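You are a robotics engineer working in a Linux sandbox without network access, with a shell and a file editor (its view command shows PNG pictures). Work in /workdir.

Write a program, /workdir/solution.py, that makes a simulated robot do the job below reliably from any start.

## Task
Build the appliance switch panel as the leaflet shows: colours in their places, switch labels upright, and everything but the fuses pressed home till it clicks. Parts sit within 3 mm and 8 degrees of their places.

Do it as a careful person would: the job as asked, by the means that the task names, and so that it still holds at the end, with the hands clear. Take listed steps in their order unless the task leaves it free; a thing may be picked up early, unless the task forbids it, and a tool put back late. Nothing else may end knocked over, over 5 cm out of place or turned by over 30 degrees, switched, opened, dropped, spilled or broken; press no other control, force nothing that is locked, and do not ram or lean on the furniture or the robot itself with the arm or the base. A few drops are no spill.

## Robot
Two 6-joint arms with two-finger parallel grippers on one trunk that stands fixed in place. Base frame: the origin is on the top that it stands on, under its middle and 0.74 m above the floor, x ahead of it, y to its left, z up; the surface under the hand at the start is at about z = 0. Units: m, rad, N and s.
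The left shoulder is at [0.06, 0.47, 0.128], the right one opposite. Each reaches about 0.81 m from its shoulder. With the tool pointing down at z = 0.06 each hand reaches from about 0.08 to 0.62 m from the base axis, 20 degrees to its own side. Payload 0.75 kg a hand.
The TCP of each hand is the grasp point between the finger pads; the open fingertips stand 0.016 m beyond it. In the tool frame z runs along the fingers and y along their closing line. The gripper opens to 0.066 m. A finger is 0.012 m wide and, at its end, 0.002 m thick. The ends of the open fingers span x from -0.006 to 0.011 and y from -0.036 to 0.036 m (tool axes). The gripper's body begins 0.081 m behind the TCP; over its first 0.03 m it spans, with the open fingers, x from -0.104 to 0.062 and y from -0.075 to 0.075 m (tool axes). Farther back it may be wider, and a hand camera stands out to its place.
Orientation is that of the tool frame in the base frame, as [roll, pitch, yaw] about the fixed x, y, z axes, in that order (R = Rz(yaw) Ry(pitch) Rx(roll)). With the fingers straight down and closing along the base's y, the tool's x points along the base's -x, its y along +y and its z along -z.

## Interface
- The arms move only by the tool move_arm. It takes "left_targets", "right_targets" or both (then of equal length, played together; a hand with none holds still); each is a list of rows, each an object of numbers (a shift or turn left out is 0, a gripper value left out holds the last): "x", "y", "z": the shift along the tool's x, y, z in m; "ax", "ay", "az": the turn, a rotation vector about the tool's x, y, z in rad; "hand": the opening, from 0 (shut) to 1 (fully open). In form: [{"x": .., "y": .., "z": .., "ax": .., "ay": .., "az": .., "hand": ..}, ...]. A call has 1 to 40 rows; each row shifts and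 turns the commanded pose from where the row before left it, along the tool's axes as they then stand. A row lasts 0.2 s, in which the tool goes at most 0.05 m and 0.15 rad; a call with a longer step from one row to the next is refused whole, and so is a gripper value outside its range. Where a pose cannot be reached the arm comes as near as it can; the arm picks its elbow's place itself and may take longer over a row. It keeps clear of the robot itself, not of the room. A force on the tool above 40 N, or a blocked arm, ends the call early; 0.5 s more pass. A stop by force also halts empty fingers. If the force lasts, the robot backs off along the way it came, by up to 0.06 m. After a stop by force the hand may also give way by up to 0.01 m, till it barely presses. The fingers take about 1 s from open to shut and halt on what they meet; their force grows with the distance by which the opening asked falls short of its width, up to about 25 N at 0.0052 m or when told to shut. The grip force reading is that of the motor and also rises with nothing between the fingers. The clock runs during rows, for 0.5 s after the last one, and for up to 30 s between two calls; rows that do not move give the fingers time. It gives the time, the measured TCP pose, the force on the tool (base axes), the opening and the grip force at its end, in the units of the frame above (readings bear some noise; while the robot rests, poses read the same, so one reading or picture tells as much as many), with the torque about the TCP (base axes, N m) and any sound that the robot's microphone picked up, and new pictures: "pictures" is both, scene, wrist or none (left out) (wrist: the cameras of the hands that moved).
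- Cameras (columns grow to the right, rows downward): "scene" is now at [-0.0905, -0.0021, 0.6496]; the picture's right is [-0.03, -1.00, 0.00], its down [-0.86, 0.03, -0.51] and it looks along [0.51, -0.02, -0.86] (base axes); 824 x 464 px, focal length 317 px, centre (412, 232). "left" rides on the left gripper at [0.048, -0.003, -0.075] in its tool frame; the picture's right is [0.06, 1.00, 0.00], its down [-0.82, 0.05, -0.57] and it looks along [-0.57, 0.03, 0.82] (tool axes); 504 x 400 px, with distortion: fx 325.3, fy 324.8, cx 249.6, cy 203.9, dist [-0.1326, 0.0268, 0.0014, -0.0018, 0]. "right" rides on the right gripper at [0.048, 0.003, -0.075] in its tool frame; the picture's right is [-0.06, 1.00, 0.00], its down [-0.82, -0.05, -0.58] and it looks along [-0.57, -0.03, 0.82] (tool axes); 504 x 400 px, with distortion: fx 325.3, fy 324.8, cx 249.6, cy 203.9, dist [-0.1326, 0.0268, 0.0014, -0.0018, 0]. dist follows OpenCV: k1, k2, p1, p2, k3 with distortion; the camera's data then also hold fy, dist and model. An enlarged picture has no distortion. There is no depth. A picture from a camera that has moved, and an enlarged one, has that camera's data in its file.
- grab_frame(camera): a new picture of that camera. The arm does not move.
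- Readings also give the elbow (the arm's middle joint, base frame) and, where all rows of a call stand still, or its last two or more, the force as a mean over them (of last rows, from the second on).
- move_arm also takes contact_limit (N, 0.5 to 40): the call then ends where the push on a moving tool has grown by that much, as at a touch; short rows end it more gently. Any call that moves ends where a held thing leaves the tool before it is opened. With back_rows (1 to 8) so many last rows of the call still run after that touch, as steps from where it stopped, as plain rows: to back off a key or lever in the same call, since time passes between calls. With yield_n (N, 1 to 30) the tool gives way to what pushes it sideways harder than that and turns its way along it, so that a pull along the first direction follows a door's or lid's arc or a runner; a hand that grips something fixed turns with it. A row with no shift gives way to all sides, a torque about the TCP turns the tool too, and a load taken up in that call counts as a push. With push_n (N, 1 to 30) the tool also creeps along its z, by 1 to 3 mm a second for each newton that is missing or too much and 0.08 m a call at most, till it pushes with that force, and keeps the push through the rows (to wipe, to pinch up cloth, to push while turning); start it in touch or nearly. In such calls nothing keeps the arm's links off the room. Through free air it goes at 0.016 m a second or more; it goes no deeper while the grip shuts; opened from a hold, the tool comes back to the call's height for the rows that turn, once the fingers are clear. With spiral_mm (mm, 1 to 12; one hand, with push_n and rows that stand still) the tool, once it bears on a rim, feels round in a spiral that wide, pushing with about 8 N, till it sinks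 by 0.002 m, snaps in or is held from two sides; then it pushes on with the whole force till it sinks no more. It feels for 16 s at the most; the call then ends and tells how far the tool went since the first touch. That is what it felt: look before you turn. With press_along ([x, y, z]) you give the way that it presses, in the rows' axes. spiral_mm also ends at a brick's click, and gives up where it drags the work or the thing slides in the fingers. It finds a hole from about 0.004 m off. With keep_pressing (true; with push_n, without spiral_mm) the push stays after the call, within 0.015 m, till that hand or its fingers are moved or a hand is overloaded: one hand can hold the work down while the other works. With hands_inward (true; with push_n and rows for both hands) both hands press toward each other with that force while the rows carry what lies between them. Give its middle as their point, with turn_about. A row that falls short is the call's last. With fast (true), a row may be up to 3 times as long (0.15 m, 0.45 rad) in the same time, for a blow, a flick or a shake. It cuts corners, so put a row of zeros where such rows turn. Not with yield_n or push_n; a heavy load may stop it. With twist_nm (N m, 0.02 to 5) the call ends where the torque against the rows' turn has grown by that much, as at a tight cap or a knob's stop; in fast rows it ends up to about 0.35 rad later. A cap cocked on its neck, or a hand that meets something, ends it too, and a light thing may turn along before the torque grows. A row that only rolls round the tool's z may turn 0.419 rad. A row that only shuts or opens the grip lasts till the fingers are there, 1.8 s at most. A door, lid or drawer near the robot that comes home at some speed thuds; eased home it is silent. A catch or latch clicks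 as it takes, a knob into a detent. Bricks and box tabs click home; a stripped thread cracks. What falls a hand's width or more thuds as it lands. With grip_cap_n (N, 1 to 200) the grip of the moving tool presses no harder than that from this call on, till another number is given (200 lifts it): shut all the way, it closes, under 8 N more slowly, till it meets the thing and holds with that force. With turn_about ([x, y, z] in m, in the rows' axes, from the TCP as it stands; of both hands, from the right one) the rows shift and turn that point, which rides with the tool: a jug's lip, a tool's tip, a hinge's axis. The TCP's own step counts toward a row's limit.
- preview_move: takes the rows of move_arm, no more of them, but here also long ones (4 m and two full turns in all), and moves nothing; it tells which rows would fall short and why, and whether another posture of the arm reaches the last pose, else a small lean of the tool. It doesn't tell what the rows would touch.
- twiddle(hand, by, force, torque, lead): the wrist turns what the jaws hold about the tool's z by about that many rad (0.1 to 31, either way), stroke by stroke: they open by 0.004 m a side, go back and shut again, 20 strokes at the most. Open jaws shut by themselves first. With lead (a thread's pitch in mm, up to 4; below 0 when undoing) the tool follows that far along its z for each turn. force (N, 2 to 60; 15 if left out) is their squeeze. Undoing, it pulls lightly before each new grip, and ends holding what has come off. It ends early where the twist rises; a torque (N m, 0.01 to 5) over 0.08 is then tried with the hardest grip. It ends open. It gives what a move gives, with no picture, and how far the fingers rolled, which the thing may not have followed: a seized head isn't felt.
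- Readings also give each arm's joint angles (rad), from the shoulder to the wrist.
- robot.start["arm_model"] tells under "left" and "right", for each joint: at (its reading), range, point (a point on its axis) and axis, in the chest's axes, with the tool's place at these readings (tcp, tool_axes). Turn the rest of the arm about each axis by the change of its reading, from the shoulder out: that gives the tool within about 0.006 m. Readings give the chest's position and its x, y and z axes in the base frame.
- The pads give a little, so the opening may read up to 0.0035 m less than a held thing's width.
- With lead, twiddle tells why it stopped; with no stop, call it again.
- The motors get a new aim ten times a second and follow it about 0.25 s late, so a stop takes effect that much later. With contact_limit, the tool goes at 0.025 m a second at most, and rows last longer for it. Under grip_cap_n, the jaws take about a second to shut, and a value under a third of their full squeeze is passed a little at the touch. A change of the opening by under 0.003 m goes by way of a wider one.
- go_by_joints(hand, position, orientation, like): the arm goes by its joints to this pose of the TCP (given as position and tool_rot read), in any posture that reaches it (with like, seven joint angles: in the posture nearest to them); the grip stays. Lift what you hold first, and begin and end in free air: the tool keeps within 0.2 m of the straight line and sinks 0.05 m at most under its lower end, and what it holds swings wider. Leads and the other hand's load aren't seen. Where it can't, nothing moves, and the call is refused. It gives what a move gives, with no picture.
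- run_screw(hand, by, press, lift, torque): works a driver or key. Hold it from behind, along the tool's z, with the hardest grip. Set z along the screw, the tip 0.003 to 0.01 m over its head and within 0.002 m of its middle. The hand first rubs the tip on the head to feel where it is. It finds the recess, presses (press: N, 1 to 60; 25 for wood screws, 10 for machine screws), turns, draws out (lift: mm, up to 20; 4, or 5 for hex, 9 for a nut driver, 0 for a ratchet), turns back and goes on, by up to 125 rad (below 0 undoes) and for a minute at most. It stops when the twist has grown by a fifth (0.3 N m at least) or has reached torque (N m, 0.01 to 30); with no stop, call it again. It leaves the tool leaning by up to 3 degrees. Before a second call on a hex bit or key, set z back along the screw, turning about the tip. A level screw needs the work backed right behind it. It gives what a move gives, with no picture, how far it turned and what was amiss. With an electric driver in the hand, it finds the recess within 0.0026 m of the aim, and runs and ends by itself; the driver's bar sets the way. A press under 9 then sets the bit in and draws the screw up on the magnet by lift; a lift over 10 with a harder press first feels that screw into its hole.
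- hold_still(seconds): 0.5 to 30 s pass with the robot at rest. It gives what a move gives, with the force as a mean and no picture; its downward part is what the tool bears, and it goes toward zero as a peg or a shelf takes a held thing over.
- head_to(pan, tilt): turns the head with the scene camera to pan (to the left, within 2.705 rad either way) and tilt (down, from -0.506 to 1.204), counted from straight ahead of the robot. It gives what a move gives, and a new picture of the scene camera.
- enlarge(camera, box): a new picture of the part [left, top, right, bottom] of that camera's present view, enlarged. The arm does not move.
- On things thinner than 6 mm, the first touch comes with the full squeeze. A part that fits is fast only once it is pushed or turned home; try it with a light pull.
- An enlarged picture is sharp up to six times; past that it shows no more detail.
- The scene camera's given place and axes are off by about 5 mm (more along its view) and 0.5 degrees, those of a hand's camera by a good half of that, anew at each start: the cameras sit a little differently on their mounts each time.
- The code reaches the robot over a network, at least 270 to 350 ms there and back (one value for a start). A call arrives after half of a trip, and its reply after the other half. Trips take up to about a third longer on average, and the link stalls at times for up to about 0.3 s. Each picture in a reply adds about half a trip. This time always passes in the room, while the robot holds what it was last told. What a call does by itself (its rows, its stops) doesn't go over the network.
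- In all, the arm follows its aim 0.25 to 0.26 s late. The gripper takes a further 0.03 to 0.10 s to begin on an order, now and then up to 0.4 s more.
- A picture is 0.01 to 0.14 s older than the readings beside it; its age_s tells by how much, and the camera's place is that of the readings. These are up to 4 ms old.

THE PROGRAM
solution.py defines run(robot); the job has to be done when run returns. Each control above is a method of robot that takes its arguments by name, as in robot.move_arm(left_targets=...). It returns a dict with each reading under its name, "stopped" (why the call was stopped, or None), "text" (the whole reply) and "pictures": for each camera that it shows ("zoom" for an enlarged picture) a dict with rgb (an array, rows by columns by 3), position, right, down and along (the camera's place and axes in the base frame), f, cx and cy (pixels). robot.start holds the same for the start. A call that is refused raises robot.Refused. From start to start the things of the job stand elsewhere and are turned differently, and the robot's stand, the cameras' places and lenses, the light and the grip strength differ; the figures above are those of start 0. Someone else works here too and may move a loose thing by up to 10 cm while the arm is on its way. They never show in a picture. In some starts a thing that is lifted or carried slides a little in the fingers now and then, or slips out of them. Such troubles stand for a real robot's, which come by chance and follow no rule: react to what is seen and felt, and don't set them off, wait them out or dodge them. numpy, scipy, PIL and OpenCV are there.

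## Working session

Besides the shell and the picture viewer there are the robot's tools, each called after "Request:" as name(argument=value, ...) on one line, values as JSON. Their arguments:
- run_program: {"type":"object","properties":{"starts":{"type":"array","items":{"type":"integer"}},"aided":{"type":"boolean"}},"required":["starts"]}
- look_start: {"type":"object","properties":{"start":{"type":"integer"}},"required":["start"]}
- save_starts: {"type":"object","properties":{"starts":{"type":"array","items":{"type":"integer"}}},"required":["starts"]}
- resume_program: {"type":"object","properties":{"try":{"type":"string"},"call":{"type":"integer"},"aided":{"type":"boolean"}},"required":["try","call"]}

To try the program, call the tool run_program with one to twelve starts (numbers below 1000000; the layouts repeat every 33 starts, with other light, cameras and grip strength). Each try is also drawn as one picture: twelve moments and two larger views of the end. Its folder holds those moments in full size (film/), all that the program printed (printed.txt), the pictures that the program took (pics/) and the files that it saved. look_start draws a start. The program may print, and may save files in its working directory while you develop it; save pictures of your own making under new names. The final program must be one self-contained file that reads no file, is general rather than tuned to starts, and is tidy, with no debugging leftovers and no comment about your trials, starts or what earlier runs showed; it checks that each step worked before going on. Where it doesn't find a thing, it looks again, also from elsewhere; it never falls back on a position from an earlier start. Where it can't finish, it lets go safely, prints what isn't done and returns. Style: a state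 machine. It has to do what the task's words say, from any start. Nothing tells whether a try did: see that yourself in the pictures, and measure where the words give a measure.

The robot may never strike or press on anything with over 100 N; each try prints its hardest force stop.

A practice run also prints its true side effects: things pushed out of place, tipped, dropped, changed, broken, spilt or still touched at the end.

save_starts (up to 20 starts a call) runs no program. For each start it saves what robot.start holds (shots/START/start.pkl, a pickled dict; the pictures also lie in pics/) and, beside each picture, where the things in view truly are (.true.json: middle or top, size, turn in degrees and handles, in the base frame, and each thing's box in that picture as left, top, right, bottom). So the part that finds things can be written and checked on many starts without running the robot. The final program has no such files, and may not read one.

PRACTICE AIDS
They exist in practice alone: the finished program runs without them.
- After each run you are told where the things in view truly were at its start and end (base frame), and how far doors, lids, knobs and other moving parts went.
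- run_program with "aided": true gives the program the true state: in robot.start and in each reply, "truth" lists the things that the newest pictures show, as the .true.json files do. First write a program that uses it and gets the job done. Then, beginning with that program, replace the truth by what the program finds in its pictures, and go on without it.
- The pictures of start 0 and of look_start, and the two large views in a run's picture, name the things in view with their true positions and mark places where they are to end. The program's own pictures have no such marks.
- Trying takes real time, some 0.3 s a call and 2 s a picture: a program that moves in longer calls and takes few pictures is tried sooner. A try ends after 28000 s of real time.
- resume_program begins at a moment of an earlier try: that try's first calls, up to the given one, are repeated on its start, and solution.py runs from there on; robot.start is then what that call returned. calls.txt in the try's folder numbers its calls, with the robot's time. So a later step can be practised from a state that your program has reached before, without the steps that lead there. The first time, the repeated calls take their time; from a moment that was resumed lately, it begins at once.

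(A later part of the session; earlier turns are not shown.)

```bash
cd /workdir && cat src/i_plan.py && cat dev/hooks.py && cat dev/lab.py dev/x18.py dev/x19.py dev/red.py
```

```text
# ---------------------------------------------------------------- choosing arm and grip

TILTS = np.arange(-30, 41, 5) * DEG
RISE = 45 * MM
OVER_HOME = 4 * MM
RELAY_COST = 3.0
BENCH_BEND, PANEL_BEND = 0.62, 0.85


@dataclass(eq=False)
class Grip:
    """A way to hold a part: the tool's frame in the part's, the width there and what speaks against it."""

    tool: np.ndarray
    width: float
    cost: float


@dataclass(eq=False)
class Move:
    """One lift of a part from its frame to a goal, which is a step's slot or else a spot on the bench."""

    arm: Arm
    part: Part
    grip: Grip
    frame: np.ndarray
    opening: float
    goal: np.ndarray
    step: Step
    cost: float


def grips(kind):
    """The grips from above; round parts are turned by their twins."""
    found = []
    for side, width in enumerate(kind.widths):
        yaws = () if width is None else (90, -90) if kind.period > math.pi else (90,)
        for yaw, tilt in product(yaws, TILTS):
            rot = tool_rot((yaw - 90 * side) * DEG, tilt)
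            depth = (kind.hold - kind.floor - 5 * abs(math.sin(tilt))) / math.cos(tilt)
            tool = pose(EZ * kind.hold * MM - rot @ (TIP - EZ * depth * MM), rot)
            found.append(Grip(tool, width * MM, ((tilt / DEG - 5) / 24) ** 2))
    return found


def press_frame(spot, rot):
    """The tool frame, turned by rot, at which the lowest corners of the fingertips lie round the spot."""
    return pose(spot - rot @ (TIP - EX * np.clip(rot[2, 0] * 30, -5, 5) * MM), rot)


def strain(arm, tool, bent):
    """What speaks against a tool frame for this arm: being folded up, or stretched out near the least elbow angle."""
    joints = joints_for(arm, tool)
    if joints is None or joints[2] < bent or joints_for(arm, shifted(tool, EZ * RISE)) is None:
        return math.inf
    return (max(0, bent + 0.4 - joints[2]) / 0.3) ** 2 + (max(0, joints[2] - 2.5) / 0.4) ** 2 + 0.05 * joints[5] ** 2


def pose_costs(arm, tools, openings, things, bent):
    """For each tool frame its cost with the best of the openings, and that opening."""
    costs = np.array([strain(arm, tool, bent) for tool in tools])
    chosen, able = np.zeros(len(tools)), np.flatnonzero(np.isfinite(costs))
    if len(able):
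        tightness = []
        for rank, opening in enumerate(openings):
            fingers, body = hand_room(np.array(tools)[able], opening, things, (0, RISE / 2))
            tight = 0.5 * rank + (np.maximum(0, 6 * MM - fingers) / (3 * MM)) ** 2 + ((30 * MM - body) / (15 * MM)) ** 2
            tightness.append(np.where((fingers > 1.5 * MM) & (body > 6 * MM), tight, math.inf))
        costs[able] += np.min(tightness, axis=0)
        chosen[able] = np.array(openings)[np.argmin(tightness, axis=0)]
    return costs, chosen


class Planner:
    """Finds the cheapest way for a part into its slot, if need be by way of a spot on the bench."""

    def __init__(self, station):
        self.station, self.refused = station, []
        self.grips = {}

    def options(self, kind, frame, things, rooms, bent, ways):
        """For each arm and grip at this frame of a part: the cost, the twin of the frame to use and the opening."""
        ways = ways or self.grips.setdefault(kind, grips(kind))
        twins, table = np.array([frame @ twin for twin in kind.twins()]), {}
        for arm, width in product(self.station.arms, {grip.width for grip in ways}):
            alike = [grip for grip in ways if grip.width == width]
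            tools = [twin @ grip.tool for grip in alike for twin in twins]
            costs, openings = pose_costs(arm, tools, [min(width + room, OPEN) for room in rooms], things, bent)
            for side, tool, penalty in self.refused:
                if side == arm.side:
                    costs += penalty * (np.abs(np.array(tools) - tool)[:, :3] < (0.3, 0.3, 0.3, 0.02)).all((1, 2))
            for grip, row, opening in zip(alike, costs.reshape(len(alike), -1), openings.reshape(len(alike), -1)):
                if np.isfinite(row.min()):
                    table[arm, grip] = (row.min(), twins[row.argmin()], opening[row.argmin()])
        return table

    def refuse(self, arm, tool, penalty=math.inf):
        """Speaks against tool frames like this one from now on."""
        self.refused.append((arm.side, tool, min(penalty, 1e3)))

    def bench_options(self, part, frame, ways=None):
        return self.options(part.kind, frame, self.station.obstacles(part), (15 * MM, 8 * MM), BENCH_BEND, ways)

    def slot_options(self, step, things, room=4 * MM):
        frame = shifted(self.station.housing() @ step.slot, EZ * OVER_HOME)
        table = self.options(step.kind, frame, things, (room,), PANEL_BEND, None)
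        return {key: value for key, value in table.items() if key[1].width == step.kind.widths[0] * MM}

    def revisit(self, step, built):
        """A move that only takes the hand back to a part in the panel, or None."""
        station = self.station
        rest = panel_shape([other for other in built if other.place != step.place])
        things = [(rest if shape is station.panel else shape, frame) for shape, frame in station.obstacles()]
        moves = [Move(arm, Part(step.kind, step.colour, goal), grip, goal, opening, goal, step, cost + grip.cost)
                 for (arm, grip), (cost, goal, opening) in self.slot_options(step, things, 8 * MM).items()]
        return min(moves, key=lambda move: move.cost, default=None)

    def upright(self, spot, opening):
        """The arm and the turn of its tool that come down on a spot most squarely, or None."""
        ways, things = [], self.station.obstacles()
        for arm, tilt in product(self.station.arms, range(0, 41, 2)):
            x, y, _ = spot - arm.shoulder
            tool = press_frame(spot, tool_rot(math.atan2(y, x), tilt * DEG))
            joints = joints_for(arm, tool)
            if joints is not None and joints[2] > 0.9 and joints_for(arm, shifted(tool, EZ * 25 * MM)) is not None:
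                if hand_room(tool, opening, things)[1][0] > 8 * MM:
                    ways.append((tilt - 3 * min(joints[2], 1.4), arm, tool[:3, :3]))
        return min(ways, key=lambda way: way[0])[1:] if ways else None

    def spots(self, part):
        """Free frames for the part on the bench between the arms."""
        grid = np.array([(x, y, 4 * MM) for x in np.arange(0.1, 0.56, 0.015) for y in np.arange(-0.36, 0.37, 0.015)])
        things = self.station.obstacles(part)
        room = np.min([shape.distance(carry(inverse(frame), grid), 0.09) for shape, frame in things], axis=0)
        far = np.max([np.linalg.norm((grid - arm.shoulder)[:, :2], axis=1) for arm in self.station.arms], axis=0)
        merit = np.where(room > min(part.kind.size[:2]) / 2 + 18 * MM, 2 * room - np.maximum(far, 0.55), -math.inf)
        outline = part.kind.corners[:, None] + np.linspace(0, 1, 9)[:, None] * (part.kind.corners * (0, -2, 0))[:, None]
        for _ in range(6):
            if np.isfinite(merit.max()):
                x, y, _ = best = grid[merit.argmax()]
                merit[np.linalg.norm(grid - best, axis=1) < 0.07] = -math.inf
                frames = [flat_pose(x, y, 0, yaw) for yaw in part.kind.turns(30 * DEG)]
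                yield from (frame for frame in frames if all(
                    shape.distance(carry(inverse(place) @ frame, outline.reshape(-1, 3)), 0.02).min() > 12 * MM
                    for shape, place in things))

    def plan(self, part, step):
        """The first move of the cheapest way, or None."""
        def best(sources, targets, goal_step=None, extra=0.0):
            moves = [Move(arm, part, grip, *sources[arm, grip][1:], targets[arm, grip][1], goal_step,
                          grip.cost + sources[arm, grip][0] + targets[arm, grip][0] + extra)
                     for arm, grip in sources if (arm, grip) in targets]
            return min(moves, key=lambda move: move.cost, default=None)

        here, there = self.bench_options(part, part.frame), self.slot_options(step, self.station.obstacles())
        chosen = best(here, there, step)
        if not here or not there:
            return None
        least = sum(min(cost + key[1].cost for key, (cost, _, _) in table.items()) for table in (here, there))
        for frame in self.spots(part):
            if chosen and chosen.cost < least + RELAY_COST + 0.7:
                break
            between = self.bench_options(part, frame)
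            second = best(between, there)
            first = best(here, between, None, second.cost + RELAY_COST) if second else None
            if first and (chosen is None or first.cost < chosen.cost):
                chosen = first
        return chosen if chosen and chosen.cost < 1e3 else None

    def aside(self, move, held):
        """The best frame on the bench for setting down the part as it now sits in the hand, or None."""
        grip, options = Grip(inverse(held), move.grip.width, 0.0), []
        for frame in self.spots(move.part):
            cost, twin, _ = self.bench_options(move.part, frame, [grip]).get((move.arm, grip), (math.inf, None, None))
            options.append((cost + 0.05 * len(options), twin))
        return min(options, key=lambda option: option[0], default=(0, None))[1]

    def lookout(self, spot):
        """An arm and a tool frame from which its camera sees a spot on the bench, or None."""
        station, ways = self.station, []
        around = carry(inverse(station.housing()), spot + np.array(list(product((-0.015, 0.02), (-0.04, 0.04), (0.005,)))))
        for arm, yaw, tilt in product(station.arms, np.arange(0, 360, 30) * DEG, (-25 * DEG, -10 * DEG, 10 * DEG, 30 * DEG)):
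            tool = viewpoint(arm, spot, yaw, tilt, 0.26, 20 * DEG)
            joints = joints_for(arm, tool)
            if joints is not None and tool[2, 3] > 0.1:
                eye = carry(inverse(station.housing()), (tool @ arm.mount)[:3, 3])
                cost = 5 * station.panel.hides(eye, around, 0).mean() + abs(tilt) + abs(joints[2] - 1.7) + 0.2 * abs(joints[5])
                ways.append((cost, arm, tool))
        for _, arm, tool in sorted(ways, key=lambda way: way[0]):
            if min(room[0] for room in hand_room(tool, OPEN, station.obstacles())) > 20 * MM:
                return arm, tool
        return None
# ---- dev hooks
import pickle, time, os, json, traceback
np.set_printoptions(linewidth=200,suppress=True,precision=1)
U=np.array([1e3,1e3,1e3,1/DEG,1/DEG,1/DEG])
class _Dev: n=0; log=[]; fits=[]; depth=0; out=None; shapes={}; events=[]; job=None; infit=False; state=''
def say(*a):
    if _Dev.out is None: _Dev.out=open('log.txt','w',buffering=1)
    print(f'[{_Dev.n}]',*a,file=_Dev.out)
_call=Link.call
def _hcall(self,control,**kw):
    r=_call(self,control,**kw); _Dev.n+=1
    d={k:v for k,v in r.items() if k not in('pictures','text','truth')}; d['pics']={c:{k:v for k,v in p.items() if k!='rgb'} for c,p in (r.get('pictures') or {}).items()}
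    for c,p in (r.get('pictures') or {}).items():
        p['name']=f'{_Dev.n:04d}_{c}'
        if c!='zoom': cv2.imwrite('p'+p['name']+'.jpg',np.ascontiguousarray(p['rgb'])[:,:,::-1],[cv2.IMWRITE_JPEG_QUALITY,97,cv2.IMWRITE_JPEG_SAMPLING_FACTOR,cv2.IMWRITE_JPEG_SAMPLING_FACTOR_444])
    d['call']=control; d['kw']=kw; d['n']=_Dev.n; _Dev.log.append(d)
    known=('time','left_','right_','chest','head','left joints allow','right joints allow','truth','scene','left:','right:','zoom','stops so far','taken','every row')
    extra=[l for l in r['text'].split('\n') if l.strip() and not l.startswith(known)]
    if extra and control!='enlarge': say('   !!',' | '.join(extra)[:260])
    return r
Link.call=_hcall
_vinit=View.__init__
def _hview(self,picture,frame):
    _vinit(self,picture,frame); self.name=picture.get('name','start'); self.meta={k:v for k,v in picture.items() if k!='rgb'}
View.__init__=_hview
_bv=Station.bench_view
def _hbv(self):
    v=_bv(self); v.name=f'{_Dev.n:04d}_bench'; cv2.imwrite('p'+v.name+'.jpg',v.rgb[:,:,::-1],[cv2.IMWRITE_JPEG_QUALITY,95,cv2.IMWRITE_JPEG_SAMPLING_FACTOR,cv2.IMWRITE_JPEG_SAMPLING_FACTOR_444])
    _Dev.events.append(dict(n=_Dev.n,what='bench',view=(v.name,v.meta,v.frame),cal=self.calibration.state.copy(),joints=[a.joints() for a in self.arms],fixtures={k:f for k,(s,f) in self.fixtures.items()},
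        known=[(p.kind.name,p.colour,p.frame) for p in self.parts],built=[str(s) for s in _Dev.job.built])); return v
Station.bench_view=_hbv
def _sh(s):
    key=(len(s.rows),len(s.solids),float(np.abs(s.rows).sum()),float(np.abs(np.vstack(s.corners)).sum()) if s.corners else 0)
    if key not in _Dev.shapes: _Dev.shapes[key]=('SHAPE',{k:(list(v) if isinstance(v,list) else v) for k,v in s.__dict__.items()})
    return _Dev.shapes[key]
def _flat(o):
    if isinstance(o,Shape): return _sh(o)
    if isinstance(o,(list,tuple)): return type(o)(_flat(x) for x in o)
    if isinstance(o,dict): return {k:_flat(v) for k,v in o.items()}
    return o
_last=[None]
def _wrapfit(fn,name):
    def w(views,shape,*a,**k):
        _Dev.depth+=1
        try: f=fn(views,shape,*a,**k)
        finally: _Dev.depth-=1
        if _Dev.depth==0 and not(name=='refine' and _Dev.infit):
            _last[0]=f; _Dev.fits.append(dict(n=_Dev.n,fn=name,views=[(v.name,v.meta,v.frame) for v in views],shape=_sh(shape),a=_flat(a),k=_flat(k),frame=f.frame,share=f.share,count=f.count))
        return f
    return w
search=_wrapfit(search,'search')
_ff=Finder.fit
def _hff(self,kind,colour,starts,*a,**k):
    _Dev.infit=True; p=_ff(self,kind,colour,starts,*a,**k); _Dev.infit=False; v=self.view
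    if 'bench' not in v.name:
        if len(starts)==1 or p.score>GOOD: say('  fit',kind.name,p.colour,'%.2f'%p.score,gap(starts[0],p.frame)*U)
        _Dev.fits.append(dict(n=_Dev.n,fn='fit',views=[(v.name,v.meta,v.frame)],shape=_sh(kind.shape),a=(),k=dict(blockers=_flat(self.blockers[8:9])),frame=p.frame,share=p.score,count=0))
    return p
Finder.fit=_hff
def _state(name):
    fn=getattr(Job,name)
    def w(self):
        _Dev.job=self; _Dev.state=name; t=time.process_time()
        try: nxt=fn(self)
        except Exception: say('## EXC',traceback.format_exc()); raise
        m=self.move; x=''
        if name=='plan' and nxt==self.approach:
            T=m.frame@m.grip.tool; G=m.goal@m.grip.tool
            x='== %s %s -> %s | %s tilt %.0f yaw %.0f>%.0f open %.0f cost %.1f at %s'%(m.part.colour,m.part.kind.name,m.step or 'bench %s'%m.goal[:2,3],m.arm.side,math.asin(np.clip(T[:3,2]@turn(EZ*tool_heading(T))[:,0],-1,1))/DEG,tool_heading(T)/DEG,tool_heading(G)/DEG,m.opening*1e3,m.cost,(m.frame[:3,3]*1e3).round())+' elb %.2f %.2f'%(solve_joints(m.arm.shoulder,T)[2],solve_joints(m.arm.shoulder,G)[2])
        if name in('survey','search'):
            x='%d parts, missing %s, clutter %s'%(len(self.station.parts),[(k.name,c) for k,c in self.missing()],[(f[:2,3]*1e3).round().tolist() for s,f in self.station.clutter])
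        if name=='calibrate': x=str(self.station.calibration.state[36:48]*np.r_[U,U])+str({k:(f[:2,3]*1e3).round() for k,(s,f) in self.station.fixtures.items()})
< truncated lines 265-510 >
...right=_upright
def _st(s,p):
    m,F=s.rd(p); e=s.axes()@gap(press_frame(p,s.rot),s.arm.tool())[3:]/DEG
    mf=s.L.reading.get(s.arm.side+'_mean force'); F=F if mf is None else np.r_[s.axes()@mf,mf[2]]
    return '%.1f,%.1f,%.1f<%.1f,%.1f/%.0f,%.0f,%.0f%s'%(*m,*e[::-1],*F,' *'+s.snd() if s.snd() else '')
Lab.st=_st
def _push(s,p,ns,share=0.,rows=5,name='',**k):
    arm=s.arm; h=Counter(s.L.heard); out=[]
    for n in ns:
        w=s.way(); w=unit(-EZ+share*(w/-w[2]+EZ))
        r=s.L.call('move_arm',**{arm.side+'_targets':[{}]*rows},push_n=n,press_along=(arm.aim[:3,:3].T@w).tolist(),**k); arm.exact=False
        out.append('%g:'%n+s.st(p)+(' STOP' if r['stopped'] else ''))
        if s.L.heard!=h: break
    say('   push',name,share,' '.join(out)); return s.L.heard!=h
Lab.push=_push
def _feel(s,p,forces,gain=.7,name='',stop=True,still=4):
    arm=s.arm; h=Counter(s.L.heard); out=[]
    for f in forces:
        F=np.array(arm.read('mean force')); d=(F-EZ*f)*(gain,gain,1); d[2]=np.clip(d[2],-1.5,4)
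        arm.send([arm.wound(d)],still=still); out.append('%g:'%f+s.st(p))
        if stop and s.L.heard!=h: break
    say('   feel',name,' '.join(out)); return s.L.heard!=h
Lab.feel=_feel
def _land(s,p):
    arm=s.arm; out=[]
    for k in range(8):
        z=arm.tip()[2]; F=np.array(arm.read('mean force')); gap_=max(z-p[2],0)
        q=arm.aim_joints(); Jv=jacobian(arm.shoulder,q,carry(arm.aim,TIP))
        q=q+Jv[:3].T@((F-EZ*2.5)*(.7,.7,0))/STIFFNESS+np.linalg.solve(Jv,np.r_[0,0,-np.clip(gap_,1*MM,3*MM),0,0,0])
        arm.send([links(arm.shoulder,q)[0]],still=4); out.append(s.st(p))
        if arm.read('mean force')[2]>3 and arm.tip()[2]-p[2]<.8*MM or s.snd(): break
    say('   land',' '.join(out))
Lab.land=_land
def _lift(s,p):
    arm=s.arm; arm.go(shifted(arm.tool(),EZ*8*MM),.003,free=False,still=2); say('   lift',s.st(p))
Lab.lift=_lift
def _take(s,step,rise=0.):
    J=s.J; mv=J.planner.revisit(step,J.built); arm=s.arm=mv.arm; J.move=mv; J.panel=s.S.housing(); J.slot=inverse(J.panel)@shifted(mv.goal,-EZ*OVER_HOME)
    tool=mv.goal@mv.grip.tool
    v=s.S.travel(arm,shifted(tool,EZ*(J.panel[2,3]+68*MM-tool[2,3])),.03,hand=mv.opening,still=1,picture=True); J.see_slot(v,J.home())
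    fr=shifted(J.home(),EZ*rise*MM); tool=fr@mv.grip.tool
    arm.go(shifted(tool,EZ*14*MM),.008,still=1); arm.go(tool,.005,free=False); arm.settle(); J.held=gripped(arm.tool(),fr,mv.grip); arm.send([],hand=0,still=2)
    J.built.remove(step); s.S.panel=panel_shape(J.built)
    v=arm.go(shifted(arm.tool(),EZ*35*MM),.006,still=1,picture=True); J.see_held(v,fresh=True); say('## took',step,arm.opening()*1e3)
Lab.take=_take
def _toss(s,dx,dy):
    arm=s.arm; arm.go(shifted(arm.tool(),(dx,dy,0)),.02); arm.go(shifted(arm.tool(),-EZ*45*MM),.02); arm.send([],hand=40*MM,still=3); arm.go(shifted(arm.tool(),EZ*50*MM),.02)
Lab.toss=_toss
def _wramp(s,p,forces,name='',stop=True):
    arm=s.arm; h=Counter(s.L.heard); out=[]; t=0
    for f in forces:
        arm.send([arm.wound(-EZ*f)],still=2); t+=f; out.append('%g:'%t+s.st(p))
        if stop and s.L.heard!=h: break
    say('   wramp',name,' '.join(out)); return t
Lab.wramp=_wramp
def _square(s,y,opening=13,bend=.9,x=37,z=43.4,inward=0):
    s.y=y; p=s.spot(x,y,z); ways=[]
    for arm in s.S.arms:
        b=math.atan2(*(p-arm.shoulder)[1::-1])
        for t in range(0,41,2):
            rot=tool_rot(b,t*DEG); T=press_frame(p,rot); q=joints_for(arm,T)
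            if q is None or q[2]<bend or joints_for(arm,shifted(T,EZ*25*MM)) is None: continue
            if hand_room(T,opening*MM,s.S.obstacles())[1][0]>8*MM: ways.append((t-min(q[2],1.4)*3-2*(arm is getattr(s,'arm',None)),arm,rot,t))
    _,s.arm,s.rot,s.tilt=min(ways,key=lambda w:w[0]); arm=s.arm
    v=s.S.travel(arm,press_frame(p+EZ*22*MM,s.rot),hand=OPEN,still=1,picture=True); P=s.S.see_panel(arm,v); s.P=s.S.housing() if P is None else P
    p=s.spot(x,y-math.copysign(inward,y)*(abs(y)>30),z); s.rest=press_frame(p,s.rot); s.p=p; s.above(opening); return p
Lab.square=_square
def _above(s,opening=13):
    arm=s.arm; p=s.p
    arm.go(press_frame(p+EZ*9*MM,s.rot),.008,hand=opening*MM,still=4)
    arm.go(press_frame(p+EZ*3.5*MM,s.rot),.004,still=1,free=False); arm.settle(still=2)
Lab.above=_above
def _steady(s,p,most=15,bias=0.,owed=1,gain=1.5,tag='',spoil=None):
    arm=s.arm; h=Counter(s.L.heard); goal=s.L.catches()+owed; out=[s.st(p)]; push=0; first=None; z0=None
    for k in range(45):
        m=-s.miss(p); F=arm.read('mean force')[2]
        if s.L.catches()>=goal or s.L.heard['pop']>h['pop'] or push>=most or m[2]<-3.5*MM: break
        if first is None and (F>4.5 or F>2.5 and m[2]<.6*MM): first,spot,push=arm.aim,m+s.axes()[0]*bias*MM,3.
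        if first is None: step,side=(2. if m[2]>1.2*MM else 1.),np.zeros(3)
        else:
            e=(spot-m)*(1,1,0); side=np.clip(e/MM*gain,-1,1); step=.25 if push>7.5 and norm(e)>.35*MM else 1. if push<8 else .7
        push+=step*(first is not None); z0=m
        arm.send([arm.wound(side-step*EZ)],still=2)
        if first is not None or s.snd(): out.append(s.st(p))
    m=-s.miss(p); d1=s.L.heard-h
    if spoil is not None and d1['snap']>d1['pop']:
        o=[]
        for k in range(14):
            arm.send([arm.wound(np.array(spoil)@s.axes())],still=2); o.append(s.st(p))
            if s.snd(): break
        say('## spoil',spoil,k+1,' '.join(o[-3:]))
    q1=arm.aim_joints(); arm_aim=arm.aim
    if first is not None:
        q0=solve_joints(arm.shoulder,first,q1[5],stretch=True); q0=q0+jacobian(arm.shoulder,q0,carry(first,TIP))[:3].T@(2*EZ)/STIFFNESS; n=int(2.5*push)+2
        arm.send([links(arm.shoulder,q1+(q0-q1)*k/n)[0] for k in range(1,n+1)],still=2); out.append('U'+s.st(p))
    arm.go(shifted(arm.tool(),EZ*8*MM),.003,free=False,still=2); out.append('L'+s.st(p)); d=s.L.heard-h
    say('   steady',' '.join(out))
    say('## press',tag,s.y,arm.side[0],'tilt',s.tilt,'elb %.2f'%q1[2],'bias',bias,'push %.1f'%push,'jump',f1(np.r_[s.axes()@(m-z0),(m-z0)[2]]) if z0 is not None else '','S%dP%d'%(d1['snap'],d1['pop']),'then S%dP%d'%(d['snap']-d1['snap'],d['pop']-d1['pop']))
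    return d['snap']-d['pop']
Lab.steady=_steady
def _pry(s,kind,y,pivot=22,angles=(2,4,6,8,10),axis=0,x=37):
    J=s.J; step=next(t for t in J.built if t.kind is kind and t.y==y and t.x==x); mv=J.planner.revisit(step,J.built); arm=mv.arm; J.move=mv; J.panel=s.S.housing(); J.slot=inverse(J.panel)@shifted(mv.goal,-EZ*OVER_HOME)
    tool=mv.goal@mv.grip.tool; out=[]; h=Counter(s.L.heard)
    snd=lambda t:out.append('%s/%s%s'%(t,np.array(arm.read('contact_force')).round().astype(int),' *'+s.snd() if s.snd() else ''))
    v=s.S.travel(arm,shifted(tool,EZ*(J.panel[2,3]+68*MM-tool[2,3])),.03,hand=mv.opening,still=1,picture=True); J.see_slot(v,J.home())
    tool=J.home()@mv.grip.tool
    arm.go(shifted(tool,EZ*14*MM),.008,still=1); arm.go(tool,.005,free=False); arm.settle(); arm.send([],hand=0,still=2); snd('grip %.1f'%(arm.opening()*1e3))
    a0=arm.aim; t0=arm.tool(); c=a0[:3,3]+carry(J.panel,np.array([x,y,pivot])*MM)-t0[:3,3]
    ax=[unit(np.cross(t0[:3,1],EZ)),t0[:3,1],EZ][axis]; at=lambda a:pose(c,turn(ax*a*DEG))@pose(-c)@a0; last=0
    for a in angles:
        arm.send([at(b) for b in np.linspace(last,a,1+math.ceil(abs(a-last)))[1:]],still=2); last=a; snd('%g>%.1f'%(a,gap(t0,arm.tool())[3:]@ax/DEG))
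    arm.send([at(b) for b in np.linspace(last,0,6)[1:]],still=2); snd('back'); arm.send([],hand=mv.opening,still=2); snd('open')
    arm.go(shifted(tool,EZ*30*MM),.008,free=False); snd('up'); d=s.L.heard-h
    say('## pry',kind.name,y,'pivot',pivot,'axis',axis,'S%dP%d'%(d['snap'],d['pop']),' '.join(out)); return d['snap']-d['pop']
Lab.pry=_pry

def _hold(s,y,deeper=0.,kind=CAP,x=37,**k):
    J=s.J; step=next(t for t in J.built if t.kind is kind and t.y==y and t.x==x); mv=J.planner.revisit(step,J.built); arm=s.arm=mv.arm; J.move=mv; J.panel=s.S.housing(); J.slot=inverse(J.panel)@shifted(mv.goal,-EZ*OVER_HOME)
    tool=mv.goal@mv.grip.tool; s.out=[]; s.h=Counter(s.L.heard)
    v=s.S.travel(arm,shifted(tool,EZ*(J.panel[2,3]+68*MM-tool[2,3])),.03,hand=mv.opening,still=1,picture=True); J.see_slot(v,J.home())
    tool=s.tool=shifted(J.home()@mv.grip.tool,-EZ*deeper*MM)
    arm.go(shifted(tool,EZ*14*MM),.008,still=1); arm.go(tool,.005,free=False); arm.settle(); s.t0=arm.tool(); arm.send([],hand=0,still=2,**k)
    s.note('off %s yaw %.0f grip %.1f'%(f1(gap(tool,s.t0)[:3]),tool_heading(tool)/DEG,arm.opening()*1e3)); s.a0=arm.aim; s.t0=arm.tool(); s.across=unit(s.t0[:3,1]*(1,1,0))
Lab.hold=_hold
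def _note(s,t):
    arm=s.arm; g=gap(s.t0,arm.tool()); c=unit(s.t0[:3,1]*(1,1,0)); A=np.array([c,np.cross(EZ,c),EZ]); F=A@arm.read('contact_force')
    s.out.append('%s:%.1f,%.1f,%.1f/%.0f,%.0f,%.0f%s'%(t,*A@g[:3]*1e3,*F,' *'+s.snd() if s.snd() else '')); return s.snd()
Lab.note=_note
def _load(s,way,steps,stop=True):
    for k in range(steps):
        s.arm.send([s.arm.wound(np.array(way,float))],still=2)
        if s.note(k+1) and stop: return s.snd()
Lab.load=_load
def _back(s,n=8):
    arm=s.arm; g=gap(arm.aim,s.a0); a=arm.aim; arm.send([nudged(a,g*k/n) for k in range(1,n+1)],still=2); s.note('back')
Lab.back=_back
def _drop(s,tag):
    arm=s.arm; arm.send([],hand=s.J.move.opening,still=2,grip_cap_n=200); s.note('open'); arm.go(shifted(s.tool,EZ*35*MM),.008,free=False); s.note('up'); d=s.L.heard-s.h
    say('## hold',tag,'S%dP%d'%(d['snap'],d['pop']),' '.join(s.out)); return d['snap']-d['pop']
Lab.drop=_drop
def _cover(s,owed):
    J=s.J; step=next(t for t in J.built if t.kind in COVERS and t.x>0); mv=J.planner.revisit(step,J.built); J.move=mv; J.panel=s.S.housing(); J.slot=inverse(J.panel)@shifted(mv.goal,-EZ*OVER_HOME)
    tool=mv.goal@mv.grip.tool; c=s.L.catches()
    v=s.S.travel(mv.arm,shifted(tool,EZ*(J.panel[2,3]+68*MM-tool[2,3])),.03,hand=mv.opening,still=1,picture=True); J.see_slot(v,J.home())
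    spot=carry(J.home(),EZ*13*MM); J.come_over(spot,43*MM); J.push_home(spot,owed,10); J.clear_off(); return s.L.catches()-c
Lab.cover=_cover
def _hard(s,y,how):
    s.hold(y,13 if how=='deep' else 0)
    if how=='pull': s.load(EZ*1.5,14); s.load(EZ*1.5,2); s.back()
    if how=='deep': s.load(-EZ*1.5,8); s.back()
    if how=='shear':
        for sign in (1,-1):
            r=s.load(s.across*sign*2,9); s.back()
            if r: break
    return s.drop(how)
Lab.hard=_hard
def _bal(s,p,most=14,owed=1,wait=18,gain=1.,tag='',lim=2.):
    arm=s.arm; h=Counter(s.L.heard); goal=s.L.catches()+owed; out=[s.st(p)]
    s.L.call('hold_still',seconds=wait); out.append('W'+s.st(p)); sag=arm.aim_joints()-arm.joints()
    def aim(q,F): return links(arm.shoulder,q+sag+jacobian(arm.shoulder,q,carry(arm.read_frame(),TIP))[:3].T@F/STIFFNESS)[0]
    q0=None; push=0; side=np.zeros(3); free=2.; z0=None
    for k in range(45):
        m=-s.miss(p); F=arm.read('mean force')[2]
        if s.L.catches()>=goal or s.L.heard['pop']>h['pop'] or push>=most or m[2]<-3.5*MM: break
        if q0 is None and (F>4.5 or F>2.5 and m[2]<.6*MM): q0,spot,push=arm.joints(),m,3.
        if q0 is None:
            arm.send([arm.wound(-EZ*(2. if m[2]>2*MM else 1.))],still=2); out.append('f%.1f/%.0f%s'%(-s.miss(p)[2]*1e3,arm.read('mean force')[2],s.snd()))
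        else:
            e=(spot-m)*(1,1,0); side=np.clip(side+np.clip(e/MM*gain,-1,1),-lim,lim); push+=1. if push<8 else .7; z0=m
            arm.send([aim(q0,side-push*EZ)],still=2); out.append('%.1f:'%push+s.st(p))
    m=-s.miss(p); d1=s.L.heard-h; q=arm.joints()
    arm.send([aim(q,-f*EZ) for f in np.arange(max(push,4),-3.1,-.5)],still=2); out.append('U'+s.st(p))
    arm.go(shifted(arm.tool(),EZ*8*MM),.003,free=False,still=2); out.append('L'+s.st(p)); d=s.L.heard-h
    say('   bal',' '.join(out))
    say('## bal',tag,s.y,arm.side[0],'tilt',s.tilt,'push %.1f'%push,'side',(s.axes()@side).round(1),'jump',f1(np.r_[s.axes()@(m-z0),(m-z0)[2]]) if z0 is not None else '','S%dP%d'%(d1['snap'],d1['pop']),'then S%dP%d'%(d['snap']-d1['snap'],d['pop']-d1['pop']))
    return d['snap']-d['pop']
Lab.bal=_bal
def _twist(s,angles):
    arm=s.arm; c=carry(s.a0,inverse(s.t0)[:3,:3]@(s.J.home()[:3,3]-s.t0[:3,3]))
    for a in angles:
        arm.send([pose(c,turn(EZ*a*DEG))@pose(-c)@s.a0],still=2)
        if s.note('%g>%.1f M%.2f'%(a,gap(s.t0,arm.tool())[5]/DEG,arm.read('moment')[2])): break
Lab.twist=_twist
def run(robot):
    J=load_state(robot,'/workdir/runs/019_start35/state.pkl'); S=J.station; S.ghosts=[]
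    for a in S.arms: a.sag=np.zeros(6)
    J.entries=J.presses=J.snaps=J.doubts=J.troubles=0; J.pops=J.link.heard['pop']; J.mends,J.jarred,J.origin,J.sure=Counter(),set(),(0,0),False
    caps=[s for s in J.built if s.kind is CAP]; J.built=[s for s in J.built if s.kind is not CAP]
    for step in caps:
        J.doubts=0; J.doubts=J.due()-J.link.catches()
        J.move=J.planner.revisit(step,J.built+caps); J.panel=S.housing(); J.slot=step.slot; J.presses=0
        J.hover(); J.press(); J.clear_off(); J.built.append(step)
    S.park(J.move.arm)
    print(open('log.txt').read().count('heard: snap'),dict(J.link.heard))
def watch(arm,n,tag,dt=0.5):
    out=[]
    for k in range(n):
        r=arm.link.call('hold_still',seconds=dt); q=arm.joints(); d=(arm.aim_joints()-q-arm.sag)*1e3
        tau=jacobian(arm.shoulder,q).T@np.r_[arm.read('contact_force'),arm.read('moment')]
        out.append('%.1f,%.1f,%.1f|%.1f/%.1f%s'%(d[1],d[2],d[4],d[3],tau[4],'*'+r['heard'] if r.get('heard') else ''))
    say('  ##',tag,'  '.join(out))
_so2=Arm.spring_off
def _so3(self):
    watch(self,8,'after snap'); 
    _so2(self)
Arm.spring_off=_so3
_rl=Arm.relax
def _rl2(self,s):
    _rl(self,s)
    if not getattr(_Dev,'once',0):
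        _Dev.once=1; watch(self,2,'relaxed'); self.send([],still=1); watch(self,3,'still row'); self.send([self.wound(EZ*1.)]); watch(self,8,'1N up'); self.send([self.wound(-EZ*f) for f in np.linspace(.1,1,10)]); watch(self,8,'1N down slowly')
Arm.relax=_rl2
def run(robot):
    J=load_state(robot,'/workdir/runs/019_start35/state.pkl'); S=J.station; S.ghosts=[]
    for a in S.arms: a.sag=np.zeros(6)
    J.entries=J.presses=J.snaps=J.doubts=J.troubles=0; J.pops=J.link.heard['pop']; J.mends,J.jarred,J.origin,J.sure=Counter(),set(),(0,0),False
    caps=[s for s in J.built if s.kind is CAP]; J.built=[s for s in J.built if s.kind is not CAP]
    for step in caps:
        J.doubts=0; J.doubts=J.due()-J.link.catches()
        J.move=J.planner.revisit(step,J.built+caps); J.panel=S.housing(); J.slot=step.slot; J.presses=0
        J.hover(); J.press(); J.clear_off(); J.built.append(step)
    S.park(J.move.arm)
    print(open('log.txt').read().count('heard: snap'),dict(J.link.heard))
# reduced build: fuse row only, no survey between steps
_ls=leaflet_stages
def leaflet_stages():
    s=_ls(); return [s[0][1:],s[2],s[3][1:],s[4],s[5]]
_aud=Job.audit
def audit(self):
    n=_aud(self)
    return self.plan if n==self.survey and self.pending() and self.move.step in self.built and not self.missing() else n
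Job.audit=audit
```

```bash
cd /workdir && sed -n 62,140p dev/hooks.py | cut -c1-260; cat dev/pops.py; python3 dev/pops.py 031 | head -40 | cut -c1-250
```

```text
    def w(self):
        _Dev.job=self; _Dev.state=name; t=time.process_time()
        try: nxt=fn(self)
        except Exception: say('## EXC',traceback.format_exc()); raise
        m=self.move; x=''
        if name=='plan' and nxt==self.approach:
            T=m.frame@m.grip.tool; G=m.goal@m.grip.tool
            x='== %s %s -> %s | %s tilt %.0f yaw %.0f>%.0f open %.0f cost %.1f at %s'%(m.part.colour,m.part.kind.name,m.step or 'bench %s'%m.goal[:2,3],m.arm.side,math.asin(np.clip(T[:3,2]@turn(EZ*tool_heading(T))[:,0],-1,1))/DEG,tool_heading(T)/DEG,tool_headi
        if name in('survey','search'):
            x='%d parts, missing %s, clutter %s'%(len(self.station.parts),[(k.name,c) for k,c in self.missing()],[(f[:2,3]*1e3).round().tolist() for s,f in self.station.clutter])
        if name=='calibrate': x=str(self.station.calibration.state[36:48]*np.r_[U,U])+str({k:(f[:2,3]*1e3).round() for k,(s,f) in self.station.fixtures.items()})
        if name=='audit' and nxt!=self.survey: x='## %s unclicked %d jarred %s'%(m.step,self.due()-self.link.catches(),self.jarred)
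        if name=='audit' and self.doubts: x+=' doubts %d'%self.doubts
        if name=='grasp': x='opening %.1f'%(m.arm.opening()*1e3)+(' held %s'%(gap(inverse(m.grip.tool),self.held)*U) if nxt!=self.withdraw else '')
        if name=='inspect' and _last[0]: x='share %.2f %s'%(_last[0].share,gap(np.eye(4),inverse(self.home())@_last[0].frame)*U)
        say(name,'>',getattr(nxt,'__name__',None),x,'(%.0fs)'%(time.process_time()-t) if time.process_time()-t>5 else ''); return nxt
    w.__name__=name; setattr(Job,name,w)
for _n in [n for n,f in vars(Job).items() if callable(f) and f.__code__.co_argcount==1 and n not in('run','pending','wanted','missing','stage','__init__','home','offset','snapped','clicked','due','clear_off','ledge','remedies')]: _state(_n)
refine=_wrapfit(refine,'refine')
_sheld=Job.see_held
def _hheld(self,view,**k):
    h=self.held; n=len(_Dev.fits); r=_sheld(self,view,**k); d=gap(h,self.held)*U; self._hs=' '.join('%.2f'%f['share'] for f in _Dev.fits[n:])
    if k or not r or norm(d)>1e-6: say('  held',r,self._hs,d)
    return r
Job.see_held=_hheld
_meas=Job.measure
def _hmeas(self,view):
    f=_meas(self,view)
    if f: say('  rel',self._hs,'| %.2f'%_last[0].share,self.offset()*U,'F',np.array(self.move.arm.read('contact_force')).round())
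    return f
Job.measure=_hmeas
_creep=Arm.creep
def _hcreep(self,point,shift,twist=0.,rub=0.,**k):
    a=self.tip(); v=_creep(self,point,shift,twist,rub,**k); J=_Dev.job
    say('  creep',np.asarray(shift)*1e3,'rub %.1f'%(rub*1e3) if rub else '','>',(self.tip()-a)*1e3,*(('rel',(J.offset()*U)[[0,1,2,5]]) if _Dev.state=='insert' else ()),'F',np.array(self.read('contact_force')).round()); return v
Arm.creep=_hcreep
_ph=Job.push_home
def _hph(self,spot,catches,most,rate):
    a=_Dev.n; owed=catches-self.link.catches(); h0=Counter(self.link.heard); res=_ph(self,spot,catches,most,rate); arm=self.move.arm; s=arm.side; L=[d for d in _Dev.log[a-1:] if s+'_position' in d]; out=[]
    r=unit((spot-arm.shoulder)*(1,1,0)); A=np.array([r,np.cross(EZ,r),EZ])
    for d in L:
        T=pose(d[s+'_position'],Rotation.from_euler('xyz',d[s+'_tool_rot']).as_matrix()); q=solve_joints(arm.shoulder,T,arm.joints()[5],stretch=True); T=arm.calibration.tool(arm,q)
        h=A@(carry(T,TIP)-carry(press_frame(spot,T[:3,:3]),TIP))*1e3; F=A@d.get(s+'_mean force',d[s+'_contact_force']); out.append('%.1f,%.1f,%.1f/%.0f,%.0f%s'%(*h,F[0],F[2],'*'+d['heard'].replace(', ','+') if d.get('heard') else ''))
    d=self.link.heard-h0; say('  ramp',' '.join(out))
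    say('  ## push',self.move.step.kind.name,self.move.step.y,s[0],'tilt %.0f'%(math.acos(-T[2,2])/DEG),'elb %.2f'%q[2],'owed',owed,'steps',len(L)-2,'S%dP%d'%(d['snap'],d['pop']),'push %.1f'%res); return res
_so=Arm.spring_off
def _hso(self):
    a=self.tip(); _so(self); say('  ## off',(self.tip()-a)*1e3,self.link.reading.get('heard') or '')
Arm.spring_off=_hso
Job.push_home=_hph
def dump():
    pickle.dump(_Dev.log,open('log.pkl','wb')); pickle.dump(_Dev.fits,open('fits.pkl','wb')); pickle.dump(_Dev.events,open('events.pkl','wb'))
def guarded(fn):
    def run(robot):
        try: fn(robot)
        except Exception: say(traceback.format_exc()); print(traceback.format_exc()[-600:])
        finally: dump()
    return run
import re,glob,sys
for f in sorted(glob.glob('runs/%s_start*/log.txt'%sys.argv[1])):
    L=open(f).read().split('\n'); cur=''; mend=False
    for i,l in enumerate(L):
        m=re.search(r'== (.*?) ->(.*?)\|',l)
        if m: cur=m.group(2).strip(); mend=False
        if '## ' in l and 'unclicked' in l: mend=True
        if 'heard' in l and ('pop' in l or 'thud' in l) and (not mend or len(sys.argv)>2):
            nx=next(x for x in L[i:] if re.search(r'\] \w+ > ',x))
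            c=L[i+1] if 'creep' in L[i+1] else ''
            print(f[9:16],cur[:30].ljust(30),l.split('heard:')[1][:18].ljust(18),nx.split()[1].ljust(8),'M' if mend else ' ',re.sub(r'\s+',' ',c)[:100])
start34 black cap for place 4           pop               insert     [372] creep [-0.4 -0.6 -2. ] rub 1.0 > [-1.4 -1.7 -4.7] rel [-1. -1.2 6. 0.2] F [-1. -1. -1.]
start36 black cap for place 1           pop               press      
start36 black cap for place 2           pop               insert     [637] creep [ 0.3 -0.8 -2.2] rub 1.0 > [ 0.2 0. -2.7] rel [-0.1 0.8 0.6 -0.5] F [ 0. -0. 2.]
start40 black cap for place 2           pop               press      
start46 brown fuse for place 3          pop               insert     [317] creep [ 0. 0.2 -2.3] rub 1.0 > [-0.7 -0.6 -4.4] rel [-0.8 -0.8 18.8 0.8] F [ 0. -1. 1.]
start46 red fuse for place 4            pop               insert     [359] creep [ 0. 0. -2.] rub 1.0 > [-0.4 -1. -3.7] rel [-1.4 -2. 15.3 0.8] F [-1. -2. 0.]
start47 brown fuse for place 1          pop               insert     [235] creep [-0.2 -0.2 -3.4] rub 1.0 > [-1.1 -1.3 -6.4] rel [-1. -1.4 19. 0.4] F [-2. -3. -1.]
start47 brown fuse for place 3          pop               insert     [455] creep [-0.1 -0.6 -2.7] rub 1.0 > [-0.6 -1.1 -5.6] rel [-0.6 -0.8 18.2 0.5] F [-1. -2. -0.]
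start47 black cap for place 1           pop               insert     [564] creep [-0.8 -0.2 -2.7] rub 1.0 > [-1.3 1.3 -3.8] rel [-0.6 1.6 4.1 -0.2] F [-2. 1. 0.]
start47 black cap for place 4           pop               insert     [614] creep [ 0.2 -0.1 -2.5] rub 1.0 > [-0.8 -0.4 -3.4] rel [-1. -0.3 3.4 -0. ] F [-3. -3. -1.]
start47 black cap for place 2           pop, pop          insert     [659] creep [ 0.1 -1.1 -4. ] rub 1.5 > [-0.7 -1.9 -5.7] rel [-0.7 -0.8 5. 1. ] F [ 1. -0. -0.]
start47 black cap for place 3           snap, pop         insert     [722] creep [ 0.5 0.3 -2.7] rub 1.0 > [ 0.2 -0.4 -3.7] rel [-0.3 -0.7 -0.1 -0.2] F [-1. -2. 3.]
start48 black cap for place 2           pop               press      
start50 brown fuse for place 1          pop               insert     [227] creep [-0.6 -0.5 -3.4] rub 1.0 > [-0.5 -1.1 -6.2] rel [-0.1 -0.7 23. 0.1] F [-1. -2. 0.]
start51 white fuse cover                pop               bring      
start51 brown fuse for place 1          pop               insert     [284] creep [-0.2 -0. -3.4] rub 1.0 > [-0.9 -0.9 -6.6] rel [-0.9 -1. 19.9 -0.4] F [-3. -6. -2.]
start51 black cap for place 4           snap, pop         press      
start51 black cap for place 2           pop               press      
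start51 black cap for place 3           pop               press      
start52 brown fuse for place 3          pop               insert     [308] creep [ 0.2 0.1 -2. ] rub 1.0 > [-0.4 -1.1 -3.9] rel [-0.8 -1.3 24.2 -0.1] F [1. 1. 3.]
start52 black cap for place 4           pop               press      
```

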